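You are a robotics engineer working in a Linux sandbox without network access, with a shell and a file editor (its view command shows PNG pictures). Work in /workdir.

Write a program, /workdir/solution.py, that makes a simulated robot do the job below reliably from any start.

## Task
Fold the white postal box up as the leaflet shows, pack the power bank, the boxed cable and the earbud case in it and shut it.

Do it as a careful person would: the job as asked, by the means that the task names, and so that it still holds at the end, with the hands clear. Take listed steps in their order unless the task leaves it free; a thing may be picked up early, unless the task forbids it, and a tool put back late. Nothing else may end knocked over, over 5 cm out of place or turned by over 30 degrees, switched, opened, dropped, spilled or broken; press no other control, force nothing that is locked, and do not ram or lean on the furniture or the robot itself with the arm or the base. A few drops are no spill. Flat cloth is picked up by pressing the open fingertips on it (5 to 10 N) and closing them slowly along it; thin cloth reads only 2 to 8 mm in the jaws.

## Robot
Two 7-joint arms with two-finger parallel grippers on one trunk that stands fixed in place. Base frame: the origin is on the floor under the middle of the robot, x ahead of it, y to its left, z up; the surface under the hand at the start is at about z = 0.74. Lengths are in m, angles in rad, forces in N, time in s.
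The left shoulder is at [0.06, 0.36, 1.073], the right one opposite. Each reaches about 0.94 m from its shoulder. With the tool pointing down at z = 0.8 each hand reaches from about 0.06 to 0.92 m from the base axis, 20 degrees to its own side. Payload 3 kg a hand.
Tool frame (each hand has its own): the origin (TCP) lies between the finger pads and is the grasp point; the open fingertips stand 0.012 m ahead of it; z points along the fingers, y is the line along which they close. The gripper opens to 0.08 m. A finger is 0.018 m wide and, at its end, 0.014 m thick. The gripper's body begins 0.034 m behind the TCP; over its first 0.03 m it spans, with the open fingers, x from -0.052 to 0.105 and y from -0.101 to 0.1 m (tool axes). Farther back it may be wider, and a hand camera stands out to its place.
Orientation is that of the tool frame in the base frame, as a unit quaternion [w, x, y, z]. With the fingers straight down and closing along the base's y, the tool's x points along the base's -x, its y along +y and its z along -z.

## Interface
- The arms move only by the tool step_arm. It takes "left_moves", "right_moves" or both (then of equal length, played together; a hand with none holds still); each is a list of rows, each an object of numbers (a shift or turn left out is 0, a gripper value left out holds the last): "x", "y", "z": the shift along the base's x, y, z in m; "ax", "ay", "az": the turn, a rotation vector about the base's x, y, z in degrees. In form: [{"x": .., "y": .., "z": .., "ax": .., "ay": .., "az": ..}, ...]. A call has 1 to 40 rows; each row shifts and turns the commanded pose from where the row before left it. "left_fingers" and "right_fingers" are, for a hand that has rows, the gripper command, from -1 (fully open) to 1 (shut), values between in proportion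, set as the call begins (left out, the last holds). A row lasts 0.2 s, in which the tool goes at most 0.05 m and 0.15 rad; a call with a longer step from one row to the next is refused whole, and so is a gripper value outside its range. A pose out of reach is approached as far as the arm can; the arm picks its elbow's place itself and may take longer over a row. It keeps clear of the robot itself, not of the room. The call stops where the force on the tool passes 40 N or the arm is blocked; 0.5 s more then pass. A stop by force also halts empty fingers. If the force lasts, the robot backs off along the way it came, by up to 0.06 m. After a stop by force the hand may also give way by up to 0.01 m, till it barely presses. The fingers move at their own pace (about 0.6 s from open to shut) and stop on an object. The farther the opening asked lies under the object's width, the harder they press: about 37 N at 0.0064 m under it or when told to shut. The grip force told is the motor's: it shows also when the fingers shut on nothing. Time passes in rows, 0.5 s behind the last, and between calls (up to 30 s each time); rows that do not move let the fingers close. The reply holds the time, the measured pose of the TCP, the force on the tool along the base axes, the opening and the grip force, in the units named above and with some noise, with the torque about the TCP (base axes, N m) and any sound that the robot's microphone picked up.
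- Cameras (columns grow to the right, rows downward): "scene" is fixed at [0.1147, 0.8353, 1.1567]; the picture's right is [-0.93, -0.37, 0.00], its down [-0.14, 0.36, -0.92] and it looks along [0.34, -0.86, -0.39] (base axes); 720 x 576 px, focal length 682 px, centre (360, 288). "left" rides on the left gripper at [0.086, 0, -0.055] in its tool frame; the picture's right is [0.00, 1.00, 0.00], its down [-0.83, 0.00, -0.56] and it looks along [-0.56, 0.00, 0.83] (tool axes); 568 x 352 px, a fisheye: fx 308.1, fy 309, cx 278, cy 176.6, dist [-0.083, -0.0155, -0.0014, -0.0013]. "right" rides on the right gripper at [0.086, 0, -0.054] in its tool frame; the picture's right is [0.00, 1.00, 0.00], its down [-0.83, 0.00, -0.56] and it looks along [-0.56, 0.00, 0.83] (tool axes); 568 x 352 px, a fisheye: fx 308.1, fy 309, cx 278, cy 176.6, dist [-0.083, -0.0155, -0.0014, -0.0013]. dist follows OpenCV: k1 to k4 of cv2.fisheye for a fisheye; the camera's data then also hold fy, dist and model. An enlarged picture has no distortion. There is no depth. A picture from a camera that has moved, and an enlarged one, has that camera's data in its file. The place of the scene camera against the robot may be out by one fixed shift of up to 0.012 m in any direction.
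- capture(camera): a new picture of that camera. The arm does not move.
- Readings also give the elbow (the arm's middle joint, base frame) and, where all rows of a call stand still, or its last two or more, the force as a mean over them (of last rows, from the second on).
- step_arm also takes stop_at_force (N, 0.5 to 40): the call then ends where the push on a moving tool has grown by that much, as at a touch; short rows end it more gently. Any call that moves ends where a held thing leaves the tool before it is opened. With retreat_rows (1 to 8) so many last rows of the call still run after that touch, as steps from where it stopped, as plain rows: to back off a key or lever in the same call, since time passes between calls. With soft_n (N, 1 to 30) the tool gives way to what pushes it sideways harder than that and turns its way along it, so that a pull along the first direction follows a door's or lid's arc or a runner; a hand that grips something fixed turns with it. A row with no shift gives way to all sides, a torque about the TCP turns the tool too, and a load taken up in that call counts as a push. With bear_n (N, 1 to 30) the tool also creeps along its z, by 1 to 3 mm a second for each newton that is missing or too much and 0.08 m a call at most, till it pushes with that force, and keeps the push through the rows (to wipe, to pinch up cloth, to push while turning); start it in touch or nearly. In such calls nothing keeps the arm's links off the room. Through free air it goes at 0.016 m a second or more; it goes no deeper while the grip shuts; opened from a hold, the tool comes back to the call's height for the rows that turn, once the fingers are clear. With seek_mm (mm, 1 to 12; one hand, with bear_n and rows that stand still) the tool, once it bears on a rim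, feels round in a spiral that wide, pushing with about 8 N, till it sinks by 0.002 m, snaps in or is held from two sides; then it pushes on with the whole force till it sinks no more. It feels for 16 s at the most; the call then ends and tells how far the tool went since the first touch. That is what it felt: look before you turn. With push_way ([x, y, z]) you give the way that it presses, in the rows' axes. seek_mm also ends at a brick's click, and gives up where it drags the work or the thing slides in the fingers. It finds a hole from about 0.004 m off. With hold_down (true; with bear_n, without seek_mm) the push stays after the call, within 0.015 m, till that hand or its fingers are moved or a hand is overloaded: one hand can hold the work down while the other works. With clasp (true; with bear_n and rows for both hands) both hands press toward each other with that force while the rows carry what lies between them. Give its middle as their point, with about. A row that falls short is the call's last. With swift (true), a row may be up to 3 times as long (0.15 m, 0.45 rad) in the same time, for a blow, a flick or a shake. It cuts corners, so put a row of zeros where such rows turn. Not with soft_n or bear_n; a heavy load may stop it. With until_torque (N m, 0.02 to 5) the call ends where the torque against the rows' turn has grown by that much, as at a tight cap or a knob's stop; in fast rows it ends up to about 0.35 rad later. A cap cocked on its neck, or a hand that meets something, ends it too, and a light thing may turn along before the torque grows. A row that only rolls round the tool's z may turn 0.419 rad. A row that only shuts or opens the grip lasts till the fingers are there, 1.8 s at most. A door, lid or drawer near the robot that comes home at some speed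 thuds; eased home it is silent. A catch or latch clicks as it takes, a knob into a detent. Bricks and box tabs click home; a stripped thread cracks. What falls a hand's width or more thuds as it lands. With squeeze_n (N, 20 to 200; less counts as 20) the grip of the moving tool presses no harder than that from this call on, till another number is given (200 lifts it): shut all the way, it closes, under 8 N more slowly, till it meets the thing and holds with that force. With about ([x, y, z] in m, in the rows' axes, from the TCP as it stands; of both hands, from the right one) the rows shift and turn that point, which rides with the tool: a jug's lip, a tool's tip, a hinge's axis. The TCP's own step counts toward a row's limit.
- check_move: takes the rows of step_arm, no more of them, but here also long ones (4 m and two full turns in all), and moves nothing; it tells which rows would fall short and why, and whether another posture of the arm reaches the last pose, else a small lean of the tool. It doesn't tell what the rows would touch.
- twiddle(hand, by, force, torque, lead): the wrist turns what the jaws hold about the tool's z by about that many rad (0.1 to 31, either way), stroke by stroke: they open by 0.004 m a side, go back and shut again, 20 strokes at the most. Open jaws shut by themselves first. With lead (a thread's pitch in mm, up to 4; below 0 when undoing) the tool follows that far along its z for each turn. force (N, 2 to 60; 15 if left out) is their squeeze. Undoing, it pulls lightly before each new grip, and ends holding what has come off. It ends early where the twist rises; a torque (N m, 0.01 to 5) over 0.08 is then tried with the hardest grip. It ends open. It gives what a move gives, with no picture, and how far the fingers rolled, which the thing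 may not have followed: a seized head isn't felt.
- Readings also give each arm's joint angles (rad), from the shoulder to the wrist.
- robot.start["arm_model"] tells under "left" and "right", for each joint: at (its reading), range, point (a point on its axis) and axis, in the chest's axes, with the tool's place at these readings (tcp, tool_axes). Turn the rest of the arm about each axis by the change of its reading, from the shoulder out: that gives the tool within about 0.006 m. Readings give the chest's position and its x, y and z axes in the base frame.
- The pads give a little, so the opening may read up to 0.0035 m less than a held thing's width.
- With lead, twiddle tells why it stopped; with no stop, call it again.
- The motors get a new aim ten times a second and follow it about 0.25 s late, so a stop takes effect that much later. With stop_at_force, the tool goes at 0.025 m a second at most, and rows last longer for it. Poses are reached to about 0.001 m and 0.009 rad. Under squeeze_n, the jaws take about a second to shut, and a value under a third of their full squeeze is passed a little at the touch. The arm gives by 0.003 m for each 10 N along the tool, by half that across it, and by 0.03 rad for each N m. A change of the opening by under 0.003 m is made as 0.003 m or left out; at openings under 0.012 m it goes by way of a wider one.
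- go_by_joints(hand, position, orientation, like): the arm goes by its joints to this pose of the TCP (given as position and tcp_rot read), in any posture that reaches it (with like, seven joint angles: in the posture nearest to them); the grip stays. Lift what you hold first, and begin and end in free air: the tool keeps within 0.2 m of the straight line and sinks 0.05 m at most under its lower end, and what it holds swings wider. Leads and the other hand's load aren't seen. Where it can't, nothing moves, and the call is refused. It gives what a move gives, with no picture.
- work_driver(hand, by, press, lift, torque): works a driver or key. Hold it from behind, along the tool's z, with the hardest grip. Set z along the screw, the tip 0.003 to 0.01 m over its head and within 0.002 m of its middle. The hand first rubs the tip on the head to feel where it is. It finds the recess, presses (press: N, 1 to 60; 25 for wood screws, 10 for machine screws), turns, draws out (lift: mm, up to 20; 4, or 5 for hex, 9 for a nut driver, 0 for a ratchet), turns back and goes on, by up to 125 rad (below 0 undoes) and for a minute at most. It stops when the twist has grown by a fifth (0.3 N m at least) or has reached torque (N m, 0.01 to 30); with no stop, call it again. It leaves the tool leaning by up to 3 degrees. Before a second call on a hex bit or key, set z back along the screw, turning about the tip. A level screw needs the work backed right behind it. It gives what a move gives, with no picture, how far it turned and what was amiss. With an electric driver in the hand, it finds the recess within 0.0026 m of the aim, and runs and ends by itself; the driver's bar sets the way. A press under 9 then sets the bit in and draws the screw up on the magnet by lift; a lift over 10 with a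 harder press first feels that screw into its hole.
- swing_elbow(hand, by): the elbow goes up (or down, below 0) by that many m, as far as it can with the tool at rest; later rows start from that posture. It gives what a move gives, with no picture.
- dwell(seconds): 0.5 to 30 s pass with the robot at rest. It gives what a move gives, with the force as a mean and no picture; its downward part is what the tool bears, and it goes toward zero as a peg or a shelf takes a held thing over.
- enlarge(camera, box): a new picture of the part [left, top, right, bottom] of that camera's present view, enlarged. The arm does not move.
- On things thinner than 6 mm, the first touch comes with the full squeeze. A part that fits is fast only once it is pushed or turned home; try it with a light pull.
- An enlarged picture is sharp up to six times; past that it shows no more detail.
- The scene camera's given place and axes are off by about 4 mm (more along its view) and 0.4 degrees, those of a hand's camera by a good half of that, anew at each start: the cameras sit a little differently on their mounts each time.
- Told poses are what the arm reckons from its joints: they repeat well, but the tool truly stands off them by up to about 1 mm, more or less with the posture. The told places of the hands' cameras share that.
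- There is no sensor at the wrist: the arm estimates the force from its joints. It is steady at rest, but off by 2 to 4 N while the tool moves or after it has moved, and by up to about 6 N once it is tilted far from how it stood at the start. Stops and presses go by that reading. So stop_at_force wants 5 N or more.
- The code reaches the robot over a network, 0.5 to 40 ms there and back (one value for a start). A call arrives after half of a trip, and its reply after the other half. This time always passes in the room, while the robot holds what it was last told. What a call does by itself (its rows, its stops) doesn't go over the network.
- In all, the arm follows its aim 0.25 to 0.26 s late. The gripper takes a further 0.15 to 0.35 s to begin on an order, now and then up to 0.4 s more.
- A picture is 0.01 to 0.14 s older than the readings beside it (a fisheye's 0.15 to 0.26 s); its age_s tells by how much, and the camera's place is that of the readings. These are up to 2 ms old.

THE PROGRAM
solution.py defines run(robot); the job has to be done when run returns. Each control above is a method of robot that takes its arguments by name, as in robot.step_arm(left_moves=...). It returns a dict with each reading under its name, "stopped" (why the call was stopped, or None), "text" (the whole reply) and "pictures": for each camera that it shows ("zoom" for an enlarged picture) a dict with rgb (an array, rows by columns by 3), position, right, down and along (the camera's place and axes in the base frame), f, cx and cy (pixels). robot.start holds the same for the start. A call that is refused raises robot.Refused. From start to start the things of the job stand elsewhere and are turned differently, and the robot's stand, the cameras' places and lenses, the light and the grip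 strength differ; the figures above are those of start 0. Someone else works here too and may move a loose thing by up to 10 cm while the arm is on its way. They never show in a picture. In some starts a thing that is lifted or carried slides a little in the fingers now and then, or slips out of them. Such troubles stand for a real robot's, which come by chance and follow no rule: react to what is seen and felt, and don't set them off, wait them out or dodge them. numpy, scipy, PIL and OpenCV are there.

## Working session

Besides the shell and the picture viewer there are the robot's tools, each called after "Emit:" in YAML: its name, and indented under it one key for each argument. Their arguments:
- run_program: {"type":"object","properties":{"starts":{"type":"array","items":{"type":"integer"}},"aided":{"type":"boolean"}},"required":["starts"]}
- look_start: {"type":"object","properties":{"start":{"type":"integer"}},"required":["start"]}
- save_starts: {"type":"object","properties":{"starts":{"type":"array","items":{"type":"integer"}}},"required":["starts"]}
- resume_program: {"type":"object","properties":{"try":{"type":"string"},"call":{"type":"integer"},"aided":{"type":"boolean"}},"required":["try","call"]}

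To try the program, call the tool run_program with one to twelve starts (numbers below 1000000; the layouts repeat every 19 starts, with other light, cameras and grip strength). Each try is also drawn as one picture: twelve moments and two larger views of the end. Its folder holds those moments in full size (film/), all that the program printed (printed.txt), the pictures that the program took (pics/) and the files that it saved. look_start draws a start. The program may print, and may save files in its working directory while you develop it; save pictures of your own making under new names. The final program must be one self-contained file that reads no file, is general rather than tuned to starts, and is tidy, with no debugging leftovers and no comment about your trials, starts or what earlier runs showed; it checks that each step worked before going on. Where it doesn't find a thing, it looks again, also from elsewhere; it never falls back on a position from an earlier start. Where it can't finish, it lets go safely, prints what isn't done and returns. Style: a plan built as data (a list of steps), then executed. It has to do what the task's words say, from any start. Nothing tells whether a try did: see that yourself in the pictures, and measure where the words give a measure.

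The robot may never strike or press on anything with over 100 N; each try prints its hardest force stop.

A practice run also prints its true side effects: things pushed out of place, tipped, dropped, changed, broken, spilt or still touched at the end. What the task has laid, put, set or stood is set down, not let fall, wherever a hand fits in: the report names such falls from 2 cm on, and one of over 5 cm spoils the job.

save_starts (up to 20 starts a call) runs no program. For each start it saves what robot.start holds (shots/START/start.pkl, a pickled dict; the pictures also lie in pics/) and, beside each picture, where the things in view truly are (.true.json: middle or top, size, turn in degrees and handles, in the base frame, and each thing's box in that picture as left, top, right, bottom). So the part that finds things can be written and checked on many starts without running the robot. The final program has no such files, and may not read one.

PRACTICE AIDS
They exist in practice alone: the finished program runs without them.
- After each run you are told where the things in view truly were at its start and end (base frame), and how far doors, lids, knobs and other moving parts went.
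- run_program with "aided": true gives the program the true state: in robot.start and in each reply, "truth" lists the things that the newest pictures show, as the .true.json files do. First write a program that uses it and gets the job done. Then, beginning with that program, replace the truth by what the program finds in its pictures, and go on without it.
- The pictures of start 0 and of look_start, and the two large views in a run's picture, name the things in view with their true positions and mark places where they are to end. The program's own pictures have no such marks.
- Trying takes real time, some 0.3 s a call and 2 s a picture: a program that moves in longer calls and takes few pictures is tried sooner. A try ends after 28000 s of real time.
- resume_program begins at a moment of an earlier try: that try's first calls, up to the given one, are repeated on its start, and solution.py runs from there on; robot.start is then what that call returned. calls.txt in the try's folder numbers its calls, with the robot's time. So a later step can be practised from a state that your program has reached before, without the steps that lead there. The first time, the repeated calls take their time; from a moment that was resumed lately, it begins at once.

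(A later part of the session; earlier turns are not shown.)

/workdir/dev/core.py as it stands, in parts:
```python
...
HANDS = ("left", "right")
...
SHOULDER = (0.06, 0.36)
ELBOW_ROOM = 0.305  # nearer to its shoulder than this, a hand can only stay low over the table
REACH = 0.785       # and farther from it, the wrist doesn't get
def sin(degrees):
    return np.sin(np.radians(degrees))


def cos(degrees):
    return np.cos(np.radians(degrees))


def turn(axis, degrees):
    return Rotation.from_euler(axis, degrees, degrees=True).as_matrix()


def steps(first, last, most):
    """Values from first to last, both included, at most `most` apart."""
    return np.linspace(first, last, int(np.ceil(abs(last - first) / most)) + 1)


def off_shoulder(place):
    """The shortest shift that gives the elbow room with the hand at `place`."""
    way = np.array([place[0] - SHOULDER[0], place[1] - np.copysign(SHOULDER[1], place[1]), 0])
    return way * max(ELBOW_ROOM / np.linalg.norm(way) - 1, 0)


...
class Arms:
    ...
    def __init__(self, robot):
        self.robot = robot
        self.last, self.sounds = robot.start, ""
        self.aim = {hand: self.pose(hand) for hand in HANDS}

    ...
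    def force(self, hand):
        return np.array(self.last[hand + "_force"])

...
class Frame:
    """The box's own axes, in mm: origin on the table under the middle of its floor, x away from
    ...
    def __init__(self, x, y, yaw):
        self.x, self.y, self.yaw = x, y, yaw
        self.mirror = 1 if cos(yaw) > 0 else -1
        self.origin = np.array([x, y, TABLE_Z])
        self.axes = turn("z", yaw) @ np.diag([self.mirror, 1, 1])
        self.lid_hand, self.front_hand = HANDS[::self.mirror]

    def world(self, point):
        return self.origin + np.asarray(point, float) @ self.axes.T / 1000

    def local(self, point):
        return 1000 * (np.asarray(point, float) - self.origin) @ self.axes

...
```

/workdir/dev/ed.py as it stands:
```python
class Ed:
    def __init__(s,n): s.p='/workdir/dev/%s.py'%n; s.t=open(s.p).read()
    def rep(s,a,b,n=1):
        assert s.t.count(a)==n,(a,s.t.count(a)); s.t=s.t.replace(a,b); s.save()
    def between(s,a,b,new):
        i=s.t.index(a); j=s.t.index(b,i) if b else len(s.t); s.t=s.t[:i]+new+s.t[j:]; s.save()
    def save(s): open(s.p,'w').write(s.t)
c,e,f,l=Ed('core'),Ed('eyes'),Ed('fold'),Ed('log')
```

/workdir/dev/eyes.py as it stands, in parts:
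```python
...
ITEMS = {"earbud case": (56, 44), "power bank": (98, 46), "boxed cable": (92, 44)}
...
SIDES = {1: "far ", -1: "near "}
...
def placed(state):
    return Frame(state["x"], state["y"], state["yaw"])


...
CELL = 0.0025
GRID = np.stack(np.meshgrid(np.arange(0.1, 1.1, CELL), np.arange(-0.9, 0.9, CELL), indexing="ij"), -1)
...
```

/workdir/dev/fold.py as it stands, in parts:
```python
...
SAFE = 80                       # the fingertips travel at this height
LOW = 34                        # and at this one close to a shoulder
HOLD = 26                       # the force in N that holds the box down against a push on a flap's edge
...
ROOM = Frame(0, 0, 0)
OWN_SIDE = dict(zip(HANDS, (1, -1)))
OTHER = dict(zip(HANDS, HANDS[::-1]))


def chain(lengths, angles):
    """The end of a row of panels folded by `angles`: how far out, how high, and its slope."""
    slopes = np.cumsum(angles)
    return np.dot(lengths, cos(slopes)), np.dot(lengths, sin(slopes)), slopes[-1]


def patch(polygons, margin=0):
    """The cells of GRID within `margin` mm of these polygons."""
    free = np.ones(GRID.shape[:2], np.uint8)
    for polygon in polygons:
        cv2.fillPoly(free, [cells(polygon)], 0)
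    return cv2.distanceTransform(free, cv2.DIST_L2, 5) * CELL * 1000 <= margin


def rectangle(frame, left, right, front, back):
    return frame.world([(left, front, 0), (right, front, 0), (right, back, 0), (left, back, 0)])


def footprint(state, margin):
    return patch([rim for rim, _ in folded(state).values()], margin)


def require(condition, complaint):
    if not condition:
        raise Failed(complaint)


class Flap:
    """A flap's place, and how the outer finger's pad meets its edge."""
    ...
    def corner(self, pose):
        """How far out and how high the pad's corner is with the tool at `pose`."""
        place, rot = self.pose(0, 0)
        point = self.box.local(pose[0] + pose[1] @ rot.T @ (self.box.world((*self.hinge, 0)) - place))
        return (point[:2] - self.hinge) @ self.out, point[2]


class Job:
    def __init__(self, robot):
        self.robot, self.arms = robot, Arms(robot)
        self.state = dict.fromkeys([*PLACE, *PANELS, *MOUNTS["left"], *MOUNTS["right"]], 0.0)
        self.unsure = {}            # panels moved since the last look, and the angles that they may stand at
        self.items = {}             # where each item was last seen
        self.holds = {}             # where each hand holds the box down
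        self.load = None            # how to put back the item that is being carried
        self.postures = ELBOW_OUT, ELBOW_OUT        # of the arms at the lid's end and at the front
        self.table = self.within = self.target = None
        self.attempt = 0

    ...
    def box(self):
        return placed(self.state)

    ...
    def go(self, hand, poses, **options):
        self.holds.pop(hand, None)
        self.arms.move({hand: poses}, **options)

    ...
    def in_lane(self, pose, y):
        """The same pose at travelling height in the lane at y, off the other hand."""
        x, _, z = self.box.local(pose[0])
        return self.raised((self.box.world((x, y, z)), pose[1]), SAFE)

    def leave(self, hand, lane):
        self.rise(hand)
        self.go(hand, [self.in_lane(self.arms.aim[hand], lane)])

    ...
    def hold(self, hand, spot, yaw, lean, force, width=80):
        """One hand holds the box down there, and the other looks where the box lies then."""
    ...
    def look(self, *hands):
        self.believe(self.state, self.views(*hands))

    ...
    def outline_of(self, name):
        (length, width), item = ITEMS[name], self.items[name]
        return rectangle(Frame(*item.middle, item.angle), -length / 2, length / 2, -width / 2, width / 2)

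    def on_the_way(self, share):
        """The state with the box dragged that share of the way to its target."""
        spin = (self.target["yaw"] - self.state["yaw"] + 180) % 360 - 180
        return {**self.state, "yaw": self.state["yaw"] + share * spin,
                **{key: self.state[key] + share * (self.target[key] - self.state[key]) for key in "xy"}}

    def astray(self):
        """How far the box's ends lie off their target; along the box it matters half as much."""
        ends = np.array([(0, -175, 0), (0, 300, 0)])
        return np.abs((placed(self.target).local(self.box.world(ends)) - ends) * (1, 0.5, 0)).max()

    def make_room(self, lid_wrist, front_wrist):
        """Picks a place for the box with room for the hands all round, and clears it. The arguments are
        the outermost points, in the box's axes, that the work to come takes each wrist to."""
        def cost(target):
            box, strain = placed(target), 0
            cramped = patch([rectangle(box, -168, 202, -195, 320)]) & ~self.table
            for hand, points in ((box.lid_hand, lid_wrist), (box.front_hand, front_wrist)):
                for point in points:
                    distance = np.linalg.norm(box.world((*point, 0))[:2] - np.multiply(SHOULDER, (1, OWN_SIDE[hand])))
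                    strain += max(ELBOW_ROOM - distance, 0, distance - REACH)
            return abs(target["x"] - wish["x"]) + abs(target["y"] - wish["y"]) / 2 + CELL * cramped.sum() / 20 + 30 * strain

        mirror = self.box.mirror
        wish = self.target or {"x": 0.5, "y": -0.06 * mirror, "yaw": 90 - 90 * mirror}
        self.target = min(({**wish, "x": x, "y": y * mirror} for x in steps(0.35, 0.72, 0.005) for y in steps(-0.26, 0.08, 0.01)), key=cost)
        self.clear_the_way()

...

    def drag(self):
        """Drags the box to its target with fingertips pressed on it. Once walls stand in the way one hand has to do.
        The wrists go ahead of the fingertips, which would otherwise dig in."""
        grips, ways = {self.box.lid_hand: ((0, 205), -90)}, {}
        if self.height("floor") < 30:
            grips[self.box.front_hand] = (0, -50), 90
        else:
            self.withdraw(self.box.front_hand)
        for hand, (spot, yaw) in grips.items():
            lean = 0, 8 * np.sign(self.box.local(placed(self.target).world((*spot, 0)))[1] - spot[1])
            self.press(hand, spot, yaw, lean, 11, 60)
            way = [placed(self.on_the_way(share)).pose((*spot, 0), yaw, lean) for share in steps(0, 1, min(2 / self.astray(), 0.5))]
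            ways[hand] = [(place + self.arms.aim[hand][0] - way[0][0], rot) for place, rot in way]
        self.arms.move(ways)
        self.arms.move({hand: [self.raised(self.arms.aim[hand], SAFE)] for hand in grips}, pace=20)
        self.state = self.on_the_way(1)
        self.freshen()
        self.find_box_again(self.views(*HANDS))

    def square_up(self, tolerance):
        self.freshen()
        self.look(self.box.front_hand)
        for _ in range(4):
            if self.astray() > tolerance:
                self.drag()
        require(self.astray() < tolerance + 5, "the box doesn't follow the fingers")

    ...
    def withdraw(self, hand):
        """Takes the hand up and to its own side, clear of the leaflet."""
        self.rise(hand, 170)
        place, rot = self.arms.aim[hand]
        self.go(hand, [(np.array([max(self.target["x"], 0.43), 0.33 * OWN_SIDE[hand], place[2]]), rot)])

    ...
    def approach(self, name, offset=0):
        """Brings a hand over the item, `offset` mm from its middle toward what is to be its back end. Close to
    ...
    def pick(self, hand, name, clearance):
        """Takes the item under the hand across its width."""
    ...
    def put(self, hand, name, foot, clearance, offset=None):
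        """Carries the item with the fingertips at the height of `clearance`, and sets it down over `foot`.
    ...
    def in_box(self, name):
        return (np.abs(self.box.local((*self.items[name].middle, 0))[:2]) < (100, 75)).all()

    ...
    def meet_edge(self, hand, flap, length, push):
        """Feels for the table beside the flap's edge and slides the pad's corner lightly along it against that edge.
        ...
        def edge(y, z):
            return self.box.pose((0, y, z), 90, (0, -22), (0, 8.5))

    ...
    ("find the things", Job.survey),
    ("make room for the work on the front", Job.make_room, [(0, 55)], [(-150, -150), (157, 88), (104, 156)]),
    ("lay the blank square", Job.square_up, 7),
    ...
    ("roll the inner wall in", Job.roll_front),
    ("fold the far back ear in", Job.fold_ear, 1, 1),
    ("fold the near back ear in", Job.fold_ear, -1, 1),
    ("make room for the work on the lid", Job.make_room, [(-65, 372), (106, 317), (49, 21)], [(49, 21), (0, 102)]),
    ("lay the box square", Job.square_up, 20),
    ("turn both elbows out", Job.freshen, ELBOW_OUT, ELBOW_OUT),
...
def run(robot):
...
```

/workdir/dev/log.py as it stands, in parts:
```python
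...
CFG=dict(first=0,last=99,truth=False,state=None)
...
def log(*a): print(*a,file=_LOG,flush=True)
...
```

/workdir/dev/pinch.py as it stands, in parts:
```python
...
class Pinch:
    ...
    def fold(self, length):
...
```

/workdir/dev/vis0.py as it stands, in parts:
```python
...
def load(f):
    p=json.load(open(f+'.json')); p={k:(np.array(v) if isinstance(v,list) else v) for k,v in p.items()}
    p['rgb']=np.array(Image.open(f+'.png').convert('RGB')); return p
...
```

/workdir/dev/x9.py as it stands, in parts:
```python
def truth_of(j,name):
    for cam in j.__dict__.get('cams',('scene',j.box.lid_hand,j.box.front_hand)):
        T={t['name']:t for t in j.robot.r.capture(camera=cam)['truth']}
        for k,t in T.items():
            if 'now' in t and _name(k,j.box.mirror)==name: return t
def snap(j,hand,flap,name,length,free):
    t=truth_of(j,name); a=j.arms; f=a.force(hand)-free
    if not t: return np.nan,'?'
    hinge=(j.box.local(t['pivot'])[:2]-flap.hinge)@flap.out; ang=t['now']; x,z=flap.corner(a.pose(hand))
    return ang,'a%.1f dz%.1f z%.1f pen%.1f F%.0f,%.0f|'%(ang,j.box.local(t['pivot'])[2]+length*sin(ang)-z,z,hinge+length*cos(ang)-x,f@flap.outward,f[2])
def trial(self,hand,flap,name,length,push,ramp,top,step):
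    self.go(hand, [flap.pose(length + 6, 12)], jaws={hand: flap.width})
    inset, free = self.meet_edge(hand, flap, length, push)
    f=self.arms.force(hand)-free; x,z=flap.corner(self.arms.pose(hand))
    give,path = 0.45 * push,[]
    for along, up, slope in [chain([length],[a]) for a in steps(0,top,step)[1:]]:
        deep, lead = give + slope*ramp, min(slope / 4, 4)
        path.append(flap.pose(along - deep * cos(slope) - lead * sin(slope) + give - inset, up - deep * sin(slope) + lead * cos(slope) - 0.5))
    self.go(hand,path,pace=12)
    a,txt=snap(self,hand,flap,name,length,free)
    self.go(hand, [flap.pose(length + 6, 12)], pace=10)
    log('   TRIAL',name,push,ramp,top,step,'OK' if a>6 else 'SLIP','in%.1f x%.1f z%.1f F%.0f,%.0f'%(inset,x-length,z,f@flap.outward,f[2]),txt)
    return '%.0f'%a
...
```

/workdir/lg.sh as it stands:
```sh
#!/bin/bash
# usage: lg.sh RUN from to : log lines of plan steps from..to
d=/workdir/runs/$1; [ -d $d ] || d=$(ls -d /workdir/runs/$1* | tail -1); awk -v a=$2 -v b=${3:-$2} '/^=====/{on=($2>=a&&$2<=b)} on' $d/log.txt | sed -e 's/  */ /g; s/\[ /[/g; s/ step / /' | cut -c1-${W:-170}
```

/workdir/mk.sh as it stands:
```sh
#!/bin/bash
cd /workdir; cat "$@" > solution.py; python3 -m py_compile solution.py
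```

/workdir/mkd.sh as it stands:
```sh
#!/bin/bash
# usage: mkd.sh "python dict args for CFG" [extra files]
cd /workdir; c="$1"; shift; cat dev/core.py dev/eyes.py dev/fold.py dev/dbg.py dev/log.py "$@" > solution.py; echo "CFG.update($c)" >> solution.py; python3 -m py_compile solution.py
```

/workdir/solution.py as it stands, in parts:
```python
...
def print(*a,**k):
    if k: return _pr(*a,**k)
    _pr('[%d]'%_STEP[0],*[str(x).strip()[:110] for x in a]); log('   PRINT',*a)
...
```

```bash
cd /workdir; W=190 ./lg.sh 123_start4 3 | grep -v AGREE | sed -E 's/L \[[^]]*\] F\[[^]]*\] o[0-9]+ \*W/W/; s/ e[0-9]+ j.*//' | sed -n 6,62p | cut -c1-120; sed -n 1,12p runs/123_start4/calls.txt | cut -c1-200
```

```text
 LOOK (95, 'right') [0.6 -0.1 0.3] | x 0.4821 y -0.0609 yaw -0.05
97 t145 W [112.7 -23.5 84.1] F[0 -2 1] o80
98 t146 W [112.2 -22. 17. ] F[0 1 1] o80 d[-0.4 2.1 0.7]
99 t146 W [111.8 -23. 12.7] F[1 0 0] o80
100 t148 W [110.8 -23.1 5.1] F[0 -2 6] o80
101 t148 W [110.7 -23.1 5.2] F[1 -1 3] o80 d[0.1 1. 1.2]
102 t150 W [105.8 -22.4 5.3] F[4 1 2] o80 d[0.6 1.7 1.3]
103 t150 W [104.5 -23.2 5.8] F[9 1 0] o80
104 t151 W [103.7 -23.6 5.7] F[9 0 3] o80
105 t152 W [103.5 -23.6 5.8] F[11 0 0] o80
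106 t153 W [99.5 -25.2 17.2] F[14 -2 -2] o80
107 t154 W [111.9 -23. 16.4] F[0 -1 2] o80
 TRIAL far side 11 0.2 14 5 OK in7.1 x-3.1 z1.8 F11,-0 a15.4 dz-0.3 z13.3 pen0.9 F13,-2|
108 t155 W [111.9 -23.2 16.4] F[0 -1 2] o80
109 t155 W [111.6 -23. 12.4] F[1 0 3] o80
110 t157 W [110.5 -22.5 5.1] F[-1 -1 8] o80
111 t158 W [110.4 -22.6 5.2] F[2 -1 5] o80
112 t159 W [105.2 -22.7 5.6] F[2 1 3] o80 d[0.1 1.4 1.6]
113 t159 W [105.2 -22.8 5.3] F[2 0 6] o80
114 t160 W [102.4 -22.8 5.2] F[4 0 5] o80
115 t161 W [101.9 -23.2 5.4] F[11 2 4] o80
116 t162 W [101.6 -23.3 5.5] F[13 1 3] o80
117 t163 W [97.4 -25.1 16.5] F[16 -1 0] o80
118 t164 W [112.4 -22.8 16.7] F[-1 -1 1] o80
 TRIAL far side 14 0.2 14 5 OK in10.0 x-5.0 z1.5 F13,0 a15.0 dz-0.0 z12.7 pen1.1 F15,-3|
119 t165 W [112.5 -22.6 16.5] F[-1 -1 1] o80 d[-0.1 1.5 0.2]
120 t166 W [111.7 -22.6 12.3] F[0 0 1] o80 d[-0. 1.5 0. ]
121 t167 W [110.7 -22.4 5.1] F[-2 -1 8] o80
122 t168 W [110.6 -22.4 5.2] F[1 0 4] o80
123 t169 W [106.5 -22.6 5.3] F[3 0 5] o80
124 t170 W [102.6 -22.6 5.2] F[2 1 5] o80
125 t170 W [100.2 -23.4 5.4] F[4 0 2] o80
126 t171 W [100.1 -23.4 5.3] F[4 -1 4] o80
127 t172 W [99.8 -23.4 5.6] F[13 1 3] o80
128 t173 W [99.7 -23.5 5.9] F[15 1 3] o80
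129 t174 W [89.6 -23. 15.8] F[1 0 0] o80 d[1. 1.1 0.3]
130 t175 W [113.1 -22.8 16.2] F[-2 -1 1] o80
 TRIAL far side 17 0.2 14 5 SLIP in13.4 x-7.0 z1.9 F15,2 a2.2 dz-8.8 z11.6 pen10.4 F2,-1|
131 t176 W [113. -23. 16.2] F[-2 -1 1] o80
132 t176 W [111.8 -22.7 12.1] F[0 0 2] o80
133 t178 W [111.5 -22.4 5.1] F[-1 -3 8] o80
134 t178 W [111.5 -22.4 5.1] F[0 -2 5] o80
135 t180 W [106.7 -22.9 5.3] F[2 -2 4] o80 d[1.6 1.2 1.3]
136 t180 W [103.2 -22.6 5.5] F[2 -2 3] o80 d[1.6 1.5 1.5]
137 t181 W [103.2 -22.6 5.3] F[2 -2 3] o80 d[1.6 1.5 1.9]
138 t182 W [100.1 -22.9 5.2] F[3 -2 3] o80 d[2. 1.2 1.8]
139 t183 W [99.7 -23.1 5.4] F[9 0 2] o80
140 t184 W [99.7 -23.1 5.5] F[12 -1 1] o80
141 t185 W [88. -22.7 15.6] F[0 -2 1] o80 d[1. 1.4 -0.1]
142 t186 W [113. -22.8 16.5] F[-1 0 0] o80
 TRIAL far side 11 0.35 14 5 SLIP in12.9 x-7.0 z1.4 F11,-0 a2.3 dz-8.6 z11.4 pen12.0 F-0,-1|
143 t187 W [113.1 -22.9 16.4] F[-1 0 0] o80
144 t187 W [112.7 -22.7 12.4] F[-1 -1 0] o80 d[1.1 1.4 0.1]
145 t189 W [112. -22.7 5. ] F[0 -1 7] o80
146 t190 W [112.1 -22.6 5. ] F[0 -1 5] o80
147 t191 W [107.5 -22.7 5.2] F[2 -1 3] o80 d[2.4 1.4 1.3]
148 t192 W [104. -22.8 5.2] F[2 -1 4] o80 d[2.4 1.3 1.3]
1 1.1 s step_arm
2 3.0 s step_arm
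3 3.1 s capture
4 3.1 s capture
5 4.5 s step_arm
6 4.5 s capture
7 4.6 s capture
8 8.4 s go_by_joints
9 12.3 s go_by_joints
10 13.3 s dwell
11 13.3 s capture
12 13.4 s capture
```

```bash
cd /workdir; python3 - <<'E'
import pickle,numpy as np,glob
for r in ('122_start3','122_start9','122_start8','122_start10','122_start4','122_start11','114_start1','114_start2','114_start5','114_start7'):
    d=pickle.load(open('/workdir/runs/%s/st1.pkl'%r,'rb')); t=d['table']; X=np.arange(0.1,1.1,0.0025); Y=np.arange(-0.9,0.9,0.0025)
    print(r,[(round(x,2),Y[t[np.abs(X-x).argmin()]][[0,-1]].round(2).tolist()) for x in (0.55,0.7)])
print(pickle.load(open('/workdir/runs/123_start3/st1.pkl','rb'))['target'])
E
python3 - <<'E'
exec(open('/workdir/dev/ed.py').read())
f.between('    def __init__(self, box, hinge, out, yaw, aside, width=80):','    def corner(','''    def __init__(self, box, hinge, out, yaw, aside, width=80, toe=0):
        """The wrist leans `aside` degrees toward the camera, so that one corner of the pad is the lowest,
        and the hand is turned by `toe` degrees, so that this corner is also the first to meet the edge."""
        self.box, self.hinge, self.out = box, np.array(hinge), np.array(out)
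        self.yaw, self.aside, self.width = yaw, aside, width
        self.outward = box.axes @ [*out, 0]
        self.toe = turn("z", toe * box.mirror * (cos(yaw) * out[1] - sin(yaw) * out[0]))

    def pose(self, along, up, tilt=1.5):
        """The tool's pose with the pad's corner that far out from the hinge and that high."""
        camera, point = -np.array([cos(self.yaw), sin(self.yaw)]), (*(self.hinge + along * self.out), up)
        part = self.width / 2 * self.out + 8.5 * np.sign(self.aside) * camera
        (place, rot), corner = self.box.pose(point, self.yaw, self.aside * camera + tilt * self.out, part), self.box.world(point)
        return corner + self.toe @ (place - corner), self.toe @ rot

''')
E
cat > /tmp/t.py <<'E'
import subprocess; subprocess.run('./mk.sh dev/core.py dev/eyes.py dev/fold.py',shell=True,cwd='/workdir')
exec(open('/workdir/solution.py').read())
for yawb in (0,180):
  b=Frame(.5,0,yawb)
  for hinge,out,yaw in (((101.6,-32),(1,0),90),((-101.6,-32),(-1,0),90),((-18,-76.6),(0,-1),180),((97,226),(1,0),-90),((20,264.6),(0,1),-180)):
    fl=Flap(b,hinge,out,yaw,22,80,6); p,r=fl.pose(45,0)
    vs=[b.local(p+r@np.array([sx*8.5,sy*40,12])/1000) for sx in(1,-1) for sy in (1,-1)]
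    vs=sorted(vs,key=lambda v:-(v[:2]@fl.out))[:2]
    print(yawb,out,[(round((v[:2]-fl.hinge)@fl.out,1),round(v[2],1)) for v in sorted(vs,key=lambda v:v[2])],np.round(fl.corner((p,r)),1))
E
python3 /tmp/t.py
```

```text
122_start3 [(0.55, [-0.6, 0.69]), (0.7, [-0.61, 0.88])]
122_start9 [(0.55, [-0.5, 0.8]), (0.7, [-0.5, 0.8])]
122_start8 [(0.55, [-0.71, 0.6]), (0.7, [-0.71, 0.61])]
122_start10 [(0.55, [-0.68, 0.64]), (0.7, [-0.66, 0.65])]
122_start4 [(0.55, [-0.71, 0.59]), (0.7, [-0.71, 0.6])]
122_start11 [(0.55, [-0.71, 0.59]), (0.7, [-0.71, 0.6])]
114_start1 [(0.55, [-0.63, 0.9]), (0.7, [-0.56, 0.87])]
114_start2 [(0.55, [-0.66, 0.87]), (0.7, [-0.62, 0.87])]
114_start5 [(0.55, [-0.61, 0.79]), (0.7, [-0.61, 0.9])]
114_start7 [(0.55, [-0.66, 0.88]), (0.7, [-0.62, 0.88])]
None
0 (1, 0) [(np.float64(45.0), np.float64(0.0)), (np.float64(46.8), np.float64(6.4))] [45.  0.]
0 (-1, 0) [(np.float64(45.0), np.float64(0.0)), (np.float64(46.8), np.float64(6.4))] [45.  0.]
0 (0, -1) [(np.float64(45.0), np.float64(0.0)), (np.float64(46.6), np.float64(6.4))] [45.  0.]
0 (1, 0) [(np.float64(45.0), np.float64(0.0)), (np.float64(46.8), np.float64(6.4))] [45.  0.]
0 (0, 1) [(np.float64(45.0), np.float64(0.0)), (np.float64(46.6), np.float64(6.4))] [45.  0.]
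180 (1, 0) [(np.float64(45.0), np.float64(0.0)), (np.float64(46.8), np.float64(6.4))] [45.  0.]
180 (-1, 0) [(np.float64(45.0), np.float64(0.0)), (np.float64(46.8), np.float64(6.4))] [45.  0.]
180 (0, -1) [(np.float64(45.0), np.float64(0.0)), (np.float64(46.6), np.float64(6.4))] [45.  0.]
180 (1, 0) [(np.float64(45.0), np.float64(0.0)), (np.float64(46.8), np.float64(6.4))] [45.  0.]
180 (0, 1) [(np.float64(45.0), np.float64(0.0)), (np.float64(46.6), np.float64(6.4))] [45.  0.]
```

```bash
cd /workdir; python3 - <<'E'
exec(open('/workdir/dev/ed.py').read())
f.between('    def make_room(self, lid_wrist, front_wrist):','    def drag(self):','''    def make_room(self, work):
        """Picks a place for the box where the hands reach all that this work needs, and clears it."""
        def cost(target):
            box, strain = placed(target), 0
            cramped = patch([rectangle(box, -168, 202, -195, 320)]) & ~self.table
            for hand, points in ((box.lid_hand, work.lid_wrist), (box.front_hand, work.front_wrist)):
                for point in points:
                    distance = from_shoulder(hand, box.world((*point, 0))[:2])
                    strain += max(ELBOW_ROOM - distance, 0, distance - REACH)
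            return abs(target["x"] - wish["x"]) + abs(target["y"] - wish["y"]) / 2 + CELL * cramped.sum() / 20 + 30 * strain

        mirror, self.room = self.box.mirror, work.room
        wish = self.target or {"x": 0.5, "y": -0.06 * mirror, "yaw": 90 - 90 * mirror}
        self.target = min(({**wish, "x": x, "y": y * mirror} for x in steps(0.35, 0.72, 0.005) for y in steps(-0.26, 0.08, 0.01)), key=cost)
        self.clear_the_way()

    def clear_the_way(self):
        """Sets aside the items that lie where the box is dragged and worked, or too close to a shoulder."""
        needed = patch([rectangle(placed(self.target), *sides) for sides in self.room])
        for share in steps(0, 1, 0.2):
            needed |= footprint(self.on_the_way(share), 20)
        for name in sorted(ITEMS, key=lambda name: -abs(self.items[name].middle[1])):
            in_the_way = (patch([self.outline_of(name)]) & needed).any() or off_shoulder(self.items[name].middle).any()
            if in_the_way and not self.in_box(name):
                hand, lean = self.approach(name)
                taken = needed | ~self.table | patch([self.outline_of(other) for other in ITEMS if other != name], 15)
                room = cv2.distanceTransform(np.uint8(~taken), cv2.DIST_L2, 5) * CELL * 1000
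                handy = (GRID[..., 0] > 0.39) & (np.abs(GRID[..., 1] - 0.35 * OWN_SIDE[hand]) < 0.27) & (from_shoulder(hand, GRID) < 0.74)
                spots = GRID[handy & (room > ITEMS[name][0] / 2 + 20)]
                require(len(spots), "there is no room for the %s" % name)
                spot = spots[np.linalg.norm(spots - self.items[name].middle, axis=1).argmin()]
                self.pick(hand, name, LOW)
                self.put(hand, name, ROOM.pose((*1000 * spot, 0), 0, (lean, 0)), LOW)
                self.withdraw(hand)

''')
f.rep('self.table = self.within = self.target = None','self.table = self.within = self.target = self.room = None')
f.rep('''        for _ in range(4):
            if self.astray() > tolerance:
                self.drag()
''','''        for limit in (tolerance, 7, tolerance, tolerance):
            if self.astray() <= limit:
                break
            self.drag()
''')
f.rep('''OTHER = dict(zip(HANDS, HANDS[::-1]))

''','''OTHER = dict(zip(HANDS, HANDS[::-1]))

# What a stretch of work needs, in the box's axes: the rectangles that have to
# be free of items, and the outermost points that each wrist is taken to.
Work = namedtuple("Work", "room lid_wrist front_wrist")
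ON_FRONT = Work([(-195, 195, -250, 375), (-90, 90, -315, 0)], [(0, 55)], [(-150, -150), (157, -88)])
ON_BACK = Work([(-195, 195, -130, 375)], [], [(157, 88), (104, 156)])
ON_LID = Work(ON_BACK.room, [(-65, 372), (106, 317), (49, 21)], [(49, 21), (0, 102)])


def from_shoulder(hand, places):
    return np.linalg.norm(places - np.multiply(SHOULDER, (1, OWN_SIDE[hand])), axis=-1)

''')
f.rep('Job.make_room, [(0, 55)], [(-150, -150), (157, 88), (104, 156)])','Job.make_room, ON_FRONT)')
f.rep('Job.make_room, [(-65, 372), (106, 317), (49, 21)], [(49, 21), (0, 102)])','Job.make_room, ON_LID)')
f.rep('''    ("fold the far back ear in"''','''    ("make room for the work on the back", Job.make_room, ON_BACK),
    ("lay the box square", Job.square_up, 25),
    ("fold the far back ear in"''')
f.rep('''("lay the box square", Job.square_up, 20)''','''("lay the box square again", Job.square_up, 20)''')
E
python3 - <<'E'
s=open('/workdir/dev/x9.py').read()
s=s[:s.index('def trial')]+'''def trial(self,hand,mk,name,length,push,ramp,toe,n):
  o=[]
  self.look(hand); flap=mk(toe)
  self.go(hand, [self.in_lane(flap.pose(length+6, SAFE), -120),flap.pose(length+6, SAFE)], jaws={hand: flap.width})
  for k in range(n):
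    inset, free = self.meet_edge(hand, flap, length, push)
    f=self.arms.force(hand)-free; x,z=flap.corner(self.arms.pose(hand))
    give,path = 0.45 * push,[]
    for along, up, slope in [chain([length],[a]) for a in steps(0,11,5)[1:]]:
        deep, lead = give + slope*ramp, min(slope / 4, 4)
        path.append(flap.pose(along - deep * cos(slope) - lead * sin(slope) + give - inset, up - deep * sin(slope) + lead * cos(slope) - 0.5))
    self.go(hand,path,pace=12)
    a,txt=snap(self,hand,flap,name,length,free)
    self.go(hand, [flap.pose(length + 6, 12)], pace=10)
    log('   TRIAL',name,push,ramp,toe,'OK' if a>6 else 'SLIP','in%.1f x%.1f z%.1f F%.0f,%.0f'%(inset,x-length,z,f@flap.outward,f[2]),txt)
    o.append('%.0f'%a)
  self.leave(hand, -120)
  return ','.join(o)
def lift_side(self,side):
    hand, name = self.box.front_hand, SIDES[side] + "side"
    self.hold(self.box.lid_hand, (0, 28), -90, (0, 20), HOLD)
    mk=lambda toe:Flap(self.box, (101.6 * side, -32), (side, 0), 90, 22, 80, toe)
    o=[]
    for args in CFG['combos']:
        try: o.append('%s:'%(args[:3],)+trial(self,hand,mk,name,45,*args))
        except Failed as e: o.append('STOP '+str(e)[17:70]); self.leave(hand,-120)
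    _pr(name,*o,'rest',truth_of(self,name)['now'])
Job.lift_side=lift_side
TRIES=3
'''
open('/workdir/dev/x9.py','w').write(s)
E
./mkd.sh "last=4,combos=[(p,.2,t,2) for p in (9,13) for t in (0,4,8,-3)]" dev/x9.py
```

```text
(no output)
```

Emit:
run_program:
  starts: [3,4]
  aided: true

```text
start 3: the program ran to its end; ended at 605 s after 588 calls; force stops 1, the hardest at 40 N; side effects: post box is still touched; post box left side is still touched; picture: runs/124_start3/film.png
truly, at the start (base frame, m): white postal box middle [0.712, 0.056, 0.741], turned 6.0 degrees; power bank middle [0.613, 0.446, 0.75], turned -58.0 degrees; white postal box inside top [0.712, 0.058, 0.743], turned 6.0 degrees; boxed cable middle [0.597, -0.212, 0.75], turned -9.0 degrees; earbud case middle [0.697, -0.446, 0.75], turned 52.0 degrees; white postal box left front ear middle [0.6, -0.059, 0.741], turned to -0.0 degrees (shut 90.0, open 0.0); white postal box left lid wing middle [0.578, 0.239, 0.741], turned to 0.0 degrees (shut 90.0, open 0.0); white postal box inner wall middle [0.728, -0.094, 0.741], turned to 0.0 degrees (shut 90.0, open 0.0); white postal box left back ear middle [0.578, 0.141, 0.741], turned to 0.0 degrees (shut 90.0, open 0.0); white postal box wall top middle [0.725, -0.069, 0.741], turned to -0.0 degrees (shut 90.0, open 0.0); white postal box front wall middle [0.723, -0.043, 0.741], turned to -0.0 degrees (shut 90.0, open 0.0); white postal box lid middle [0.691, 0.248, 0.741], turned to 0.0 degrees (shut 90.0, open 0.0); white postal box left side middle [0.589, 0.043, 0.741], turned to 0.0 degrees (shut 90.0, open 0.0); white postal box lid flap middle [0.682, 0.337, 0.741], turned to 0.0 degrees (shut 90.0, open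 0.0); white postal box back wall middle [0.701, 0.155, 0.741], turned to -0.0 degrees (shut 90.0, open 0.0); white postal box right front ear middle [0.846, -0.032, 0.741], turned to -0.0 degrees (shut 90.0, open 0.0)
truly, at the end (base frame, m): white postal box middle [0.734, -0.024, 0.741], turned 24.0 degrees; power bank middle [0.613, 0.446, 0.75], turned -58.0 degrees; white postal box inside top [0.734, -0.023, 0.743], turned 24.0 degrees; boxed cable middle [0.56, -0.45, 0.75], turned 0.0 degrees; earbud case middle [0.697, -0.446, 0.75], turned 52.0 degrees; white postal box left side middle [0.621, -0.075, 0.741], turned to -0.0 degrees (shut 90.0, open 0.0); white postal box left front ear middle [0.662, -0.168, 0.742], turned to 0.0 degrees (shut 90.0, open 0.0); white postal box left back ear middle [0.581, 0.015, 0.742], turned to 0.1 degrees (shut 90.0, open 0.0); white postal box back wall middle [0.694, 0.066, 0.742], turned to 0.0 degrees (shut 90.0, open 0.0); white postal box front wall middle [0.774, -0.115, 0.742], turned to 0.0 degrees (shut 90.0, open 0.0); white postal box wall top middle [0.785, -0.139, 0.742], turned to -0.0 degrees (shut 90.0, open 0.0); white postal box inner wall middle [0.795, -0.162, 0.742], turned to -0.0 degrees (shut 90.0, open 0.0); white postal box left lid wing middle [0.55, 0.109, 0.742], turned to 0.0 degrees (shut 90.0, open 0.0); white postal box lid middle [0.656, 0.152, 0.741], turned to -0.0 degrees (shut 90.0, open 0.0); white postal box right side middle [0.848, 0.026, 0.742], turned to 0.5 degrees (shut 90.0, open 0.0); white postal box right back ear middle [0.807, 0.116, 0.742], turned to 0.0 degrees (shut 90.0, open 0.0)
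truly, parts that move: white postal box left front ear turns from 90 (shut) to 0 (open) degrees: -0 at the start, -0 to 0.1 on the way, 0 at the end; white postal box left lid wing turns from 90 (shut) to 0 (open) degrees: 0 at the start, 0 to 0 on the way, 0 at the end; white postal box inner wall turns from 90 (shut) to 0 (open) degrees: 0 at the start, 0 to 0 on the way, -0 at the end; white postal box left back ear turns from 90 (shut) to 0 (open) degrees: 0 at the start, 0 to 0.1 on the way, 0.1 at the end; white postal box wall top turns from 90 (shut) to 0 (open) degrees: -0 at the start, -0 to -0 on the way, -0 at the end; white postal box front wall turns from 90 (shut) to 0 (open) degrees: -0 at the start, -0 to -0 on the way, 0 at the end; white postal box lid turns from 90 (shut) to 0 (open) degrees: 0 at the start, -0.1 to 0 on the way, -0 at the end; white postal box left side turns from 90 (shut) to 0 (open) degrees: 0 at the start, 0 to 6.4 on the way, -0 at the end
[1] the arm stopped: stopped in row 11 (right hand): the force on the tool changed by as much as was asked; the co
far side (9, 0.2, 0):0,0 (9, 0.2, 4):11,0 (9, 0.2, 8):0,0 (9, 0.2, -3):1,1 (13, 0.2, 0):12,12 (13, 0.2, 4):12,12 (13, 0.2, 8):12,12 (13, 0.2, -3):1,0 rest 0.5
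near side (9, 0.2, 0):0,6 STOP stopped in row 4 (right hand): the force on the tool  (9, 0.2, 8):1,1 (9, 0.2, -3):0,0 (13, 0.2, 0):0,0 (13, 0.2, 4):1,1 (13, 0.2, 8):1,0 (13, 0.2, -3):0,0 rest -0.0

[4] END call 556 t=605

start 4: the program ran to its end; ended at 521 s after 507 calls; force stops 0; side effects: post box is still touched; picture: runs/124_start4/film.png
truly, at the start (base frame, m): white postal box middle [0.508, -0.058, 0.741], turned -4.0 degrees; power bank middle [0.319, 0.298, 0.75], turned -126.0 degrees; white postal box inside top [0.508, -0.056, 0.743], turned -4.0 degrees; boxed cable middle [0.41, -0.375, 0.75], turned 168.0 degrees; earbud case middle [0.602, -0.356, 0.75], turned 168.0 degrees; white postal box lid middle [0.52, 0.135, 0.741], turned to 0.0 degrees (shut 90.0, open 0.0); white postal box back wall middle [0.514, 0.041, 0.741], turned to -0.0 degrees (shut 90.0, open 0.0); white postal box right lid wing middle [0.634, 0.13, 0.741], turned to 0.0 degrees (shut 90.0, open 0.0); white postal box right back ear middle [0.638, 0.032, 0.741], turned to 0.0 degrees (shut 90.0, open 0.0); white postal box lid flap middle [0.526, 0.224, 0.741], turned to 0.0 degrees (shut 90.0, open 0.0); white postal box left lid wing middle [0.407, 0.145, 0.741], turned to 0.0 degrees (shut 90.0, open 0.0); white postal box left back ear middle [0.391, 0.048, 0.741], turned to 0.0 degrees (shut 90.0, open 0.0); box leaflet middle [0.781, 0.005, 0.873], turned -85.0 degrees; white postal box right side middle [0.632, -0.066, 0.741], turned to 0.0 degrees (shut 90.0, open 0.0); white postal box inner wall middle [0.498, -0.208, 0.741], turned to 0.0 degrees (shut 90.0, open 0.0); white postal box left side middle [0.384, -0.05, 0.741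], turned to 0.0 degrees (shut 90.0, open 0.0)
truly, at the end (base frame, m): white postal box middle [0.484, -0.059, 0.741], turned -1.0 degrees; power bank middle [0.385, 0.386, 0.75], turned 0.0 degrees; white postal box inside top [0.484, -0.057, 0.743], turned -1.0 degrees; boxed cable middle [0.411, -0.444, 0.75], turned 180.0 degrees; earbud case middle [0.602, -0.356, 0.75], turned 168.0 degrees; white postal box back wall middle [0.486, 0.04, 0.742], turned to 0.0 degrees (shut 90.0, open 0.0); white postal box left front ear middle [0.358, -0.158, 0.742], turned to 0.1 degrees (shut 90.0, open 0.0); white postal box right side middle [0.608, -0.062, 0.742], turned to 1.0 degrees (shut 90.0, open 0.0); white postal box left side middle [0.36, -0.056, 0.742], turned to 1.1 degrees (shut 90.0, open 0.0); white postal box front wall middle [0.482, -0.158, 0.742], turned to 0.0 degrees (shut 90.0, open 0.0); white postal box right back ear middle [0.61, 0.037, 0.742], turned to 0.0 degrees (shut 90.0, open 0.0); white postal box left back ear middle [0.362, 0.042, 0.742], turned to 0.2 degrees (shut 90.0, open 0.0); white postal box wall top middle [0.481, -0.184, 0.742], turned to -0.0 degrees (shut 90.0, open 0.0); white postal box inner wall middle [0.481, -0.209, 0.742], turned to -0.0 degrees (shut 90.0, open 0.0); white postal box lid middle [0.488, 0.134, 0.742], turned to -0.0 degrees (shut 90.0, open 0.0); white postal box right front ear middle [0.606, -0.163, 0.742], turned to -0.0 degrees (shut 90.0, open 0.0)
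truly, parts that move: white postal box lid turns from 90 (shut) to 0 (open) degrees: 0 at the start, -0.1 to 0 on the way, -0 at the end; white postal box back wall turns from 90 (shut) to 0 (open) degrees: -0 at the start, -0 to -0 on the way, 0 at the end; white postal box right lid wing turns from 90 (shut) to 0 (open) degrees: 0 at the start, 0 to 0 on the way, 0 at the end; white postal box right back ear turns from 90 (shut) to 0 (open) degrees: 0 at the start, 0 to 0 on the way, 0 at the end; white postal box lid flap turns from 90 (shut) to 0 (open) degrees: 0 at the start, 0 to 0 on the way, 0 at the end; white postal box left lid wing turns from 90 (shut) to 0 (open) degrees: 0 at the start, 0 to 0 on the way, 0 at the end; white postal box left back ear turns from 90 (shut) to 0 (open) degrees: 0 at the start, 0 to 0.2 on the way, 0.2 at the end; white postal box right side turns from 90 (shut) to 0 (open) degrees: 0 at the start, 0 to 11.4 on the way, 1 at the end
far side (9, 0.2, 0):10,11 (9, 0.2, 4):10,11 (9, 0.2, 8):11,10 (9, 0.2, -3):1,1 (13, 0.2, 0):11,11 (13, 0.2, 4):10,11 (13, 0.2, 8):11,10 (13, 0.2, -3):1,1 rest 1.1
near side (9, 0.2, 0):0,8 (9, 0.2, 4):-0,-0 (9, 0.2, 8):-0,8 (9, 0.2, -3):1,1 (13, 0.2, 0):8,6 (13, 0.2, 4):7,7 (13, 0.2, 8):6,6 (13, 0.2, -3):1,1 rest 1.1

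[4] END call 473 t=521
```

```bash
cd /workdir; for r in 124_start3 124_start4; do grep "TRIAL near" runs/$r/log.txt | sed 's/  */ /g; s/TRIAL near side//'; echo; done; W=190 ./lg.sh 124_start3 4 | grep -v AGREE | sed -E 's/ e[0-9]+ j.*//' | sed -n 1,28p | cut -c1-130;  W=150 ./lg.sh 124_start3 1 | grep -v "AGREE\|ITEM" | grep -B4 -m1 "PRINT" | cut -c1-140
```

```text
  9 0.2 0 SLIP in1.5 x-5.0 z3.1 F8,7 a0.1 dz-6.6 z7.7 pen9.5 F1,-1|
  9 0.2 0 OK in1.5 x-3.5 z1.0 F14,8 a6.4 dz0.1 z5.9 pen0.9 F12,-2|
  9 0.2 8 SLIP in16.1 x-12.9 z1.1 F6,5 a1.4 dz-7.6 z9.7 pen3.8 F-1,-1|
  9 0.2 8 SLIP in16.6 x-14.0 z0.9 F5,5 a1.4 dz-7.3 z9.4 pen2.9 F1,-2|
  9 0.2 -3 SLIP in17.5 x-14.9 z1.0 F3,2 a0.0 dz-7.5 z8.5 pen5.3 F-2,-2|
  9 0.2 -3 SLIP in16.1 x-12.6 z0.7 F4,3 a0.0 dz-7.7 z8.7 pen2.6 F-1,-3|
  13 0.2 0 SLIP in17.2 x-12.9 z0.7 F7,7 a0.0 dz-7.3 z8.3 pen4.7 F2,-2|
  13 0.2 0 SLIP in17.2 x-12.8 z0.8 F5,6 a0.0 dz-7.9 z8.9 pen3.9 F-1,-2|
  13 0.2 4 SLIP in17.5 x-12.4 z1.2 F7,5 a1.3 dz-6.1 z8.1 pen3.5 F1,-1|
  13 0.2 4 SLIP in17.6 x-13.2 z0.9 F5,4 a1.3 dz-6.4 z8.4 pen2.9 F-0,-2|
  13 0.2 8 SLIP in16.4 x-11.1 z0.7 F7,6 a0.6 dz-6.4 z7.9 pen4.4 F1,-4|
  13 0.2 8 SLIP in17.3 x-12.6 z0.9 F9,7 a0.0 dz-6.9 z7.9 pen-3.1 F5,-2|
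  13 0.2 -3 SLIP in10.4 x-5.0 z1.0 F11,6 a0.0 dz-1.6 z3.6 pen0.9 F10,-5|
  13 0.2 -3 SLIP in10.0 x-4.6 z1.0 F12,8 a0.0 dz-1.6 z3.6 pen-1.7 F8,-7|

  9 0.2 0 SLIP in1.5 x-3.6 z2.7 F9,8 a0.3 dz-6.3 z7.5 pen9.8 F1,-3|
  9 0.2 0 OK in1.5 x-3.0 z0.6 F12,8 a8.3 dz0.9 z6.6 pen1.6 F12,-3|
  9 0.2 4 SLIP in11.3 x-12.9 z3.1 F8,9 a-0.0 dz-6.0 z7.0 pen20.6 F-0,-1|
  9 0.2 4 SLIP in1.5 x-3.8 z2.9 F7,8 a-0.0 dz-6.7 z7.7 pen11.0 F2,0|
  9 0.2 8 SLIP in3.1 x-4.5 z2.7 F9,11 a-0.0 dz-6.2 z7.2 pen10.9 F1,-1|
  9 0.2 8 OK in1.5 x-1.1 z0.7 F14,6 a7.6 dz0.5 z6.4 pen1.4 F15,-2|
  9 0.2 -3 SLIP in1.5 x-0.3 z0.9 F14,5 a1.0 dz-5.1 z6.9 pen7.8 F-1,-2|
  9 0.2 -3 SLIP in1.5 x-1.0 z0.7 F12,8 a1.0 dz-5.0 z6.8 pen7.2 F2,-2|
  13 0.2 0 OK in1.5 x0.1 z0.5 F12,9 a7.8 dz1.3 z5.8 pen1.1 F15,-1|
  13 0.2 0 OK in3.8 x-1.4 z0.9 F13,6 a6.1 dz0.3 z5.5 pen1.5 F15,-1|
  13 0.2 4 OK in1.5 x-0.5 z0.8 F12,7 a6.9 dz0.7 z5.7 pen0.8 F13,-0|
  13 0.2 4 OK in3.4 x-1.0 z0.9 F13,8 a7.2 dz0.4 z6.2 pen0.7 F13,-2|
  13 0.2 8 OK in3.3 x-0.8 z0.8 F12,8 a6.5 dz0.7 z5.4 pen1.3 F14,-1|
  13 0.2 8 OK in4.3 x-1.8 z0.6 F12,7 a6.5 dz0.5 z5.6 pen1.2 F14,-3|
  13 0.2 -3 SLIP in4.3 x-1.0 z0.7 F11,7 a1.1 dz-4.4 z6.3 pen6.5 F-2,0|
  13 0.2 -3 SLIP in6.1 x-2.1 z1.1 F12,6 a1.1 dz-4.5 z6.3 pen7.3 F-2,-0|

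===== 4 lift the near side call 342
343 t398 L [1.9 29.4 6. ] F[-7 3 26] o80 *W [6.8 -136. 169. ] F[-1 1 -1] o80 d[6.7 -0.9 -1. ]
 LOOK (344, 'right') [0. 0.1 0.1] | x 0.6575 y -0.0719 yaw -2.61
346 t400 L [1.6 30.1 6. ] F[-6 1 25] o80 *W [-105.2 -25.5 82.8] F[-1 -1 0] o80 d[7.5 -1.3 -1.5]
347 t402 L [1.7 30.1 6. ] F[-5 1 25] o80 *W [-105.2 -25.1 11. ] F[-1 -2 0] o80 d[6.5 -1. -1.3]
348 t403 L [1.7 30.1 6.1] F[-4 0 25] o80 *W [-104.4 -25.1 6.9] F[-3 1 16] o80
349 t404 L [1.7 30.1 6.1] F[-4 0 25] o80 *W [-104.3 -25.1 7. ] F[-4 0 11] o80
350 t405 L [1.7 30.1 6.1] F[-4 0 24] o80 *W [-101.8 -24.5 7. ] F[-11 -2 10] o80
351 t406 L [1.8 30.2 6.1] F[-4 0 25] o80 *W [-101.7 -24.5 7. ] F[-9 -1 9] o80
352 t406 L [1.9 30.2 6.1] F[-4 0 25] o80 *W [-101.6 -24.6 7.1] F[-9 -1 7] o80
353 t407 L [2.9 30.7 6.2] F[-3 0 26] o80 *W [-95.2 -25.2 12.1] F[-2 1 -1] o80 d[6.5 -1.1 -1.7]
354 t408 L [2.9 30.7 6.2] F[-3 0 26] o80 *W [-106.5 -25.9 14.2] F[0 0 0] o80 d[6.1 -1.8 -2.1]
 TRIAL near side 9 0.2 0 SLIP in1.5 x-5.0 z3.1 F8,7 a0.1 dz-6.6 z7.7 pen9.5 F1,-1|
355 t409 L [2.9 30.7 6.2] F[-3 0 26] o80 *W [-105.1 -25.4 10.8] F[-2 -1 0] o80 d[6.5 -1.2 -1.5]
356 t410 L [2.9 30.7 6.2] F[-2 -1 26] o80 *W [-104.6 -25.8 5. ] F[-7 -4 13] o80
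357 t411 L [3. 30.7 6.2] F[-2 0 26] o80 *W [-104.6 -25.9 5. ] F[-5 -3 8] o80
358 t412 L [3.4 30.9 6.2] F[-2 1 27] o80 *W [-103.5 -25.8 5.3] F[-15 -3 10] o80
359 t413 L [3.7 31.1 6.2] F[-1 0 26] o80 *W [-103.3 -25.8 5.2] F[-16 -5 8] o80
360 t414 L [5.2 31.5 6.3] F[2 1 22] o80 *W [-100.6 -26. 9.8] F[-15 -4 -2] o80
361 t415 L [5.2 31.5 6.4] F[1 1 23] o80 *W [-106.6 -25.2 14.3] F[-1 -1 -1] o80 d[6.1 -1.1 -2. ]
 TRIAL near side 9 0.2 0 OK in1.5 x-3.5 z1.0 F14,8 a6.4 dz0.1 z5.9 pen0.9 F12,-2|
362 t416 L [5.2 31.5 6.3] F[1 2 23] o80 *W [-106.6 -25.8 79. ] F[-2 -2 -1] o80 d[6. -1.7 -1.9]
363 t417 L [5.2 31.5 6.3] F[1 2 23] o80 *W [-106.5 -117. 78.9] F[-2 0 -1] o80 d[6.2 -1.5 -2. ]
364 t419 L [5.2 31.5 6.3] F[0 1 24] o80 *W [5.8 -136.2 168.4] F[-1 -1 1] o80 d[5.7 -1.2 -1.6]
 LOOK (365, 'right') [-0.8 0.7 0.1] | x 0.6612 y -0.0699 yaw -1.67
367 t421 L [1.9 29.3 6.3] F[1 -1 24] o80 *W [-106.8 -22.3 82.5] F[-1 -1 0] o80 d[6.5 -0.9 -1.8]
368 t422 L [1.9 29.3 6.3] F[0 1 24] o80 *W [-107.2 -22.3 10.8] F[-2 -1 1] o80 d[5.1 -1. -1.5]
369 t424 *W [-105.4 -22.8 5.8] F[-1 -1 0] o80 d[5.9 -1.4 3.5] row 4 (right hand): the force on the tool passed its limit at 40
17 t31 *W [-143.9 -255.3 150.1] F[0 0 1] o80 e58 j1.4 e31 j0.7
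19 t33 *W [-143.7 -255.6 59.5] F[-1 1 2] o80 e58 j1.4 e30 j0.5
21 t35 *W [-142.8 -255. 59.8] F[-1 -1 1] o66 e58 j1.4 e30 j0.5
22 t37 *W [-142.5 -254.7 20.3] F[0 -1 0] o66 d[0.7 -0. 14.3] row 11 (right hand): the force on the tool changed by as much as e58 j1.4 e29 j
 PRINT the arm stopped: stopped in row 11 (right hand): the force on the tool changed by as much as was asked; the commanded pose now lies o
```

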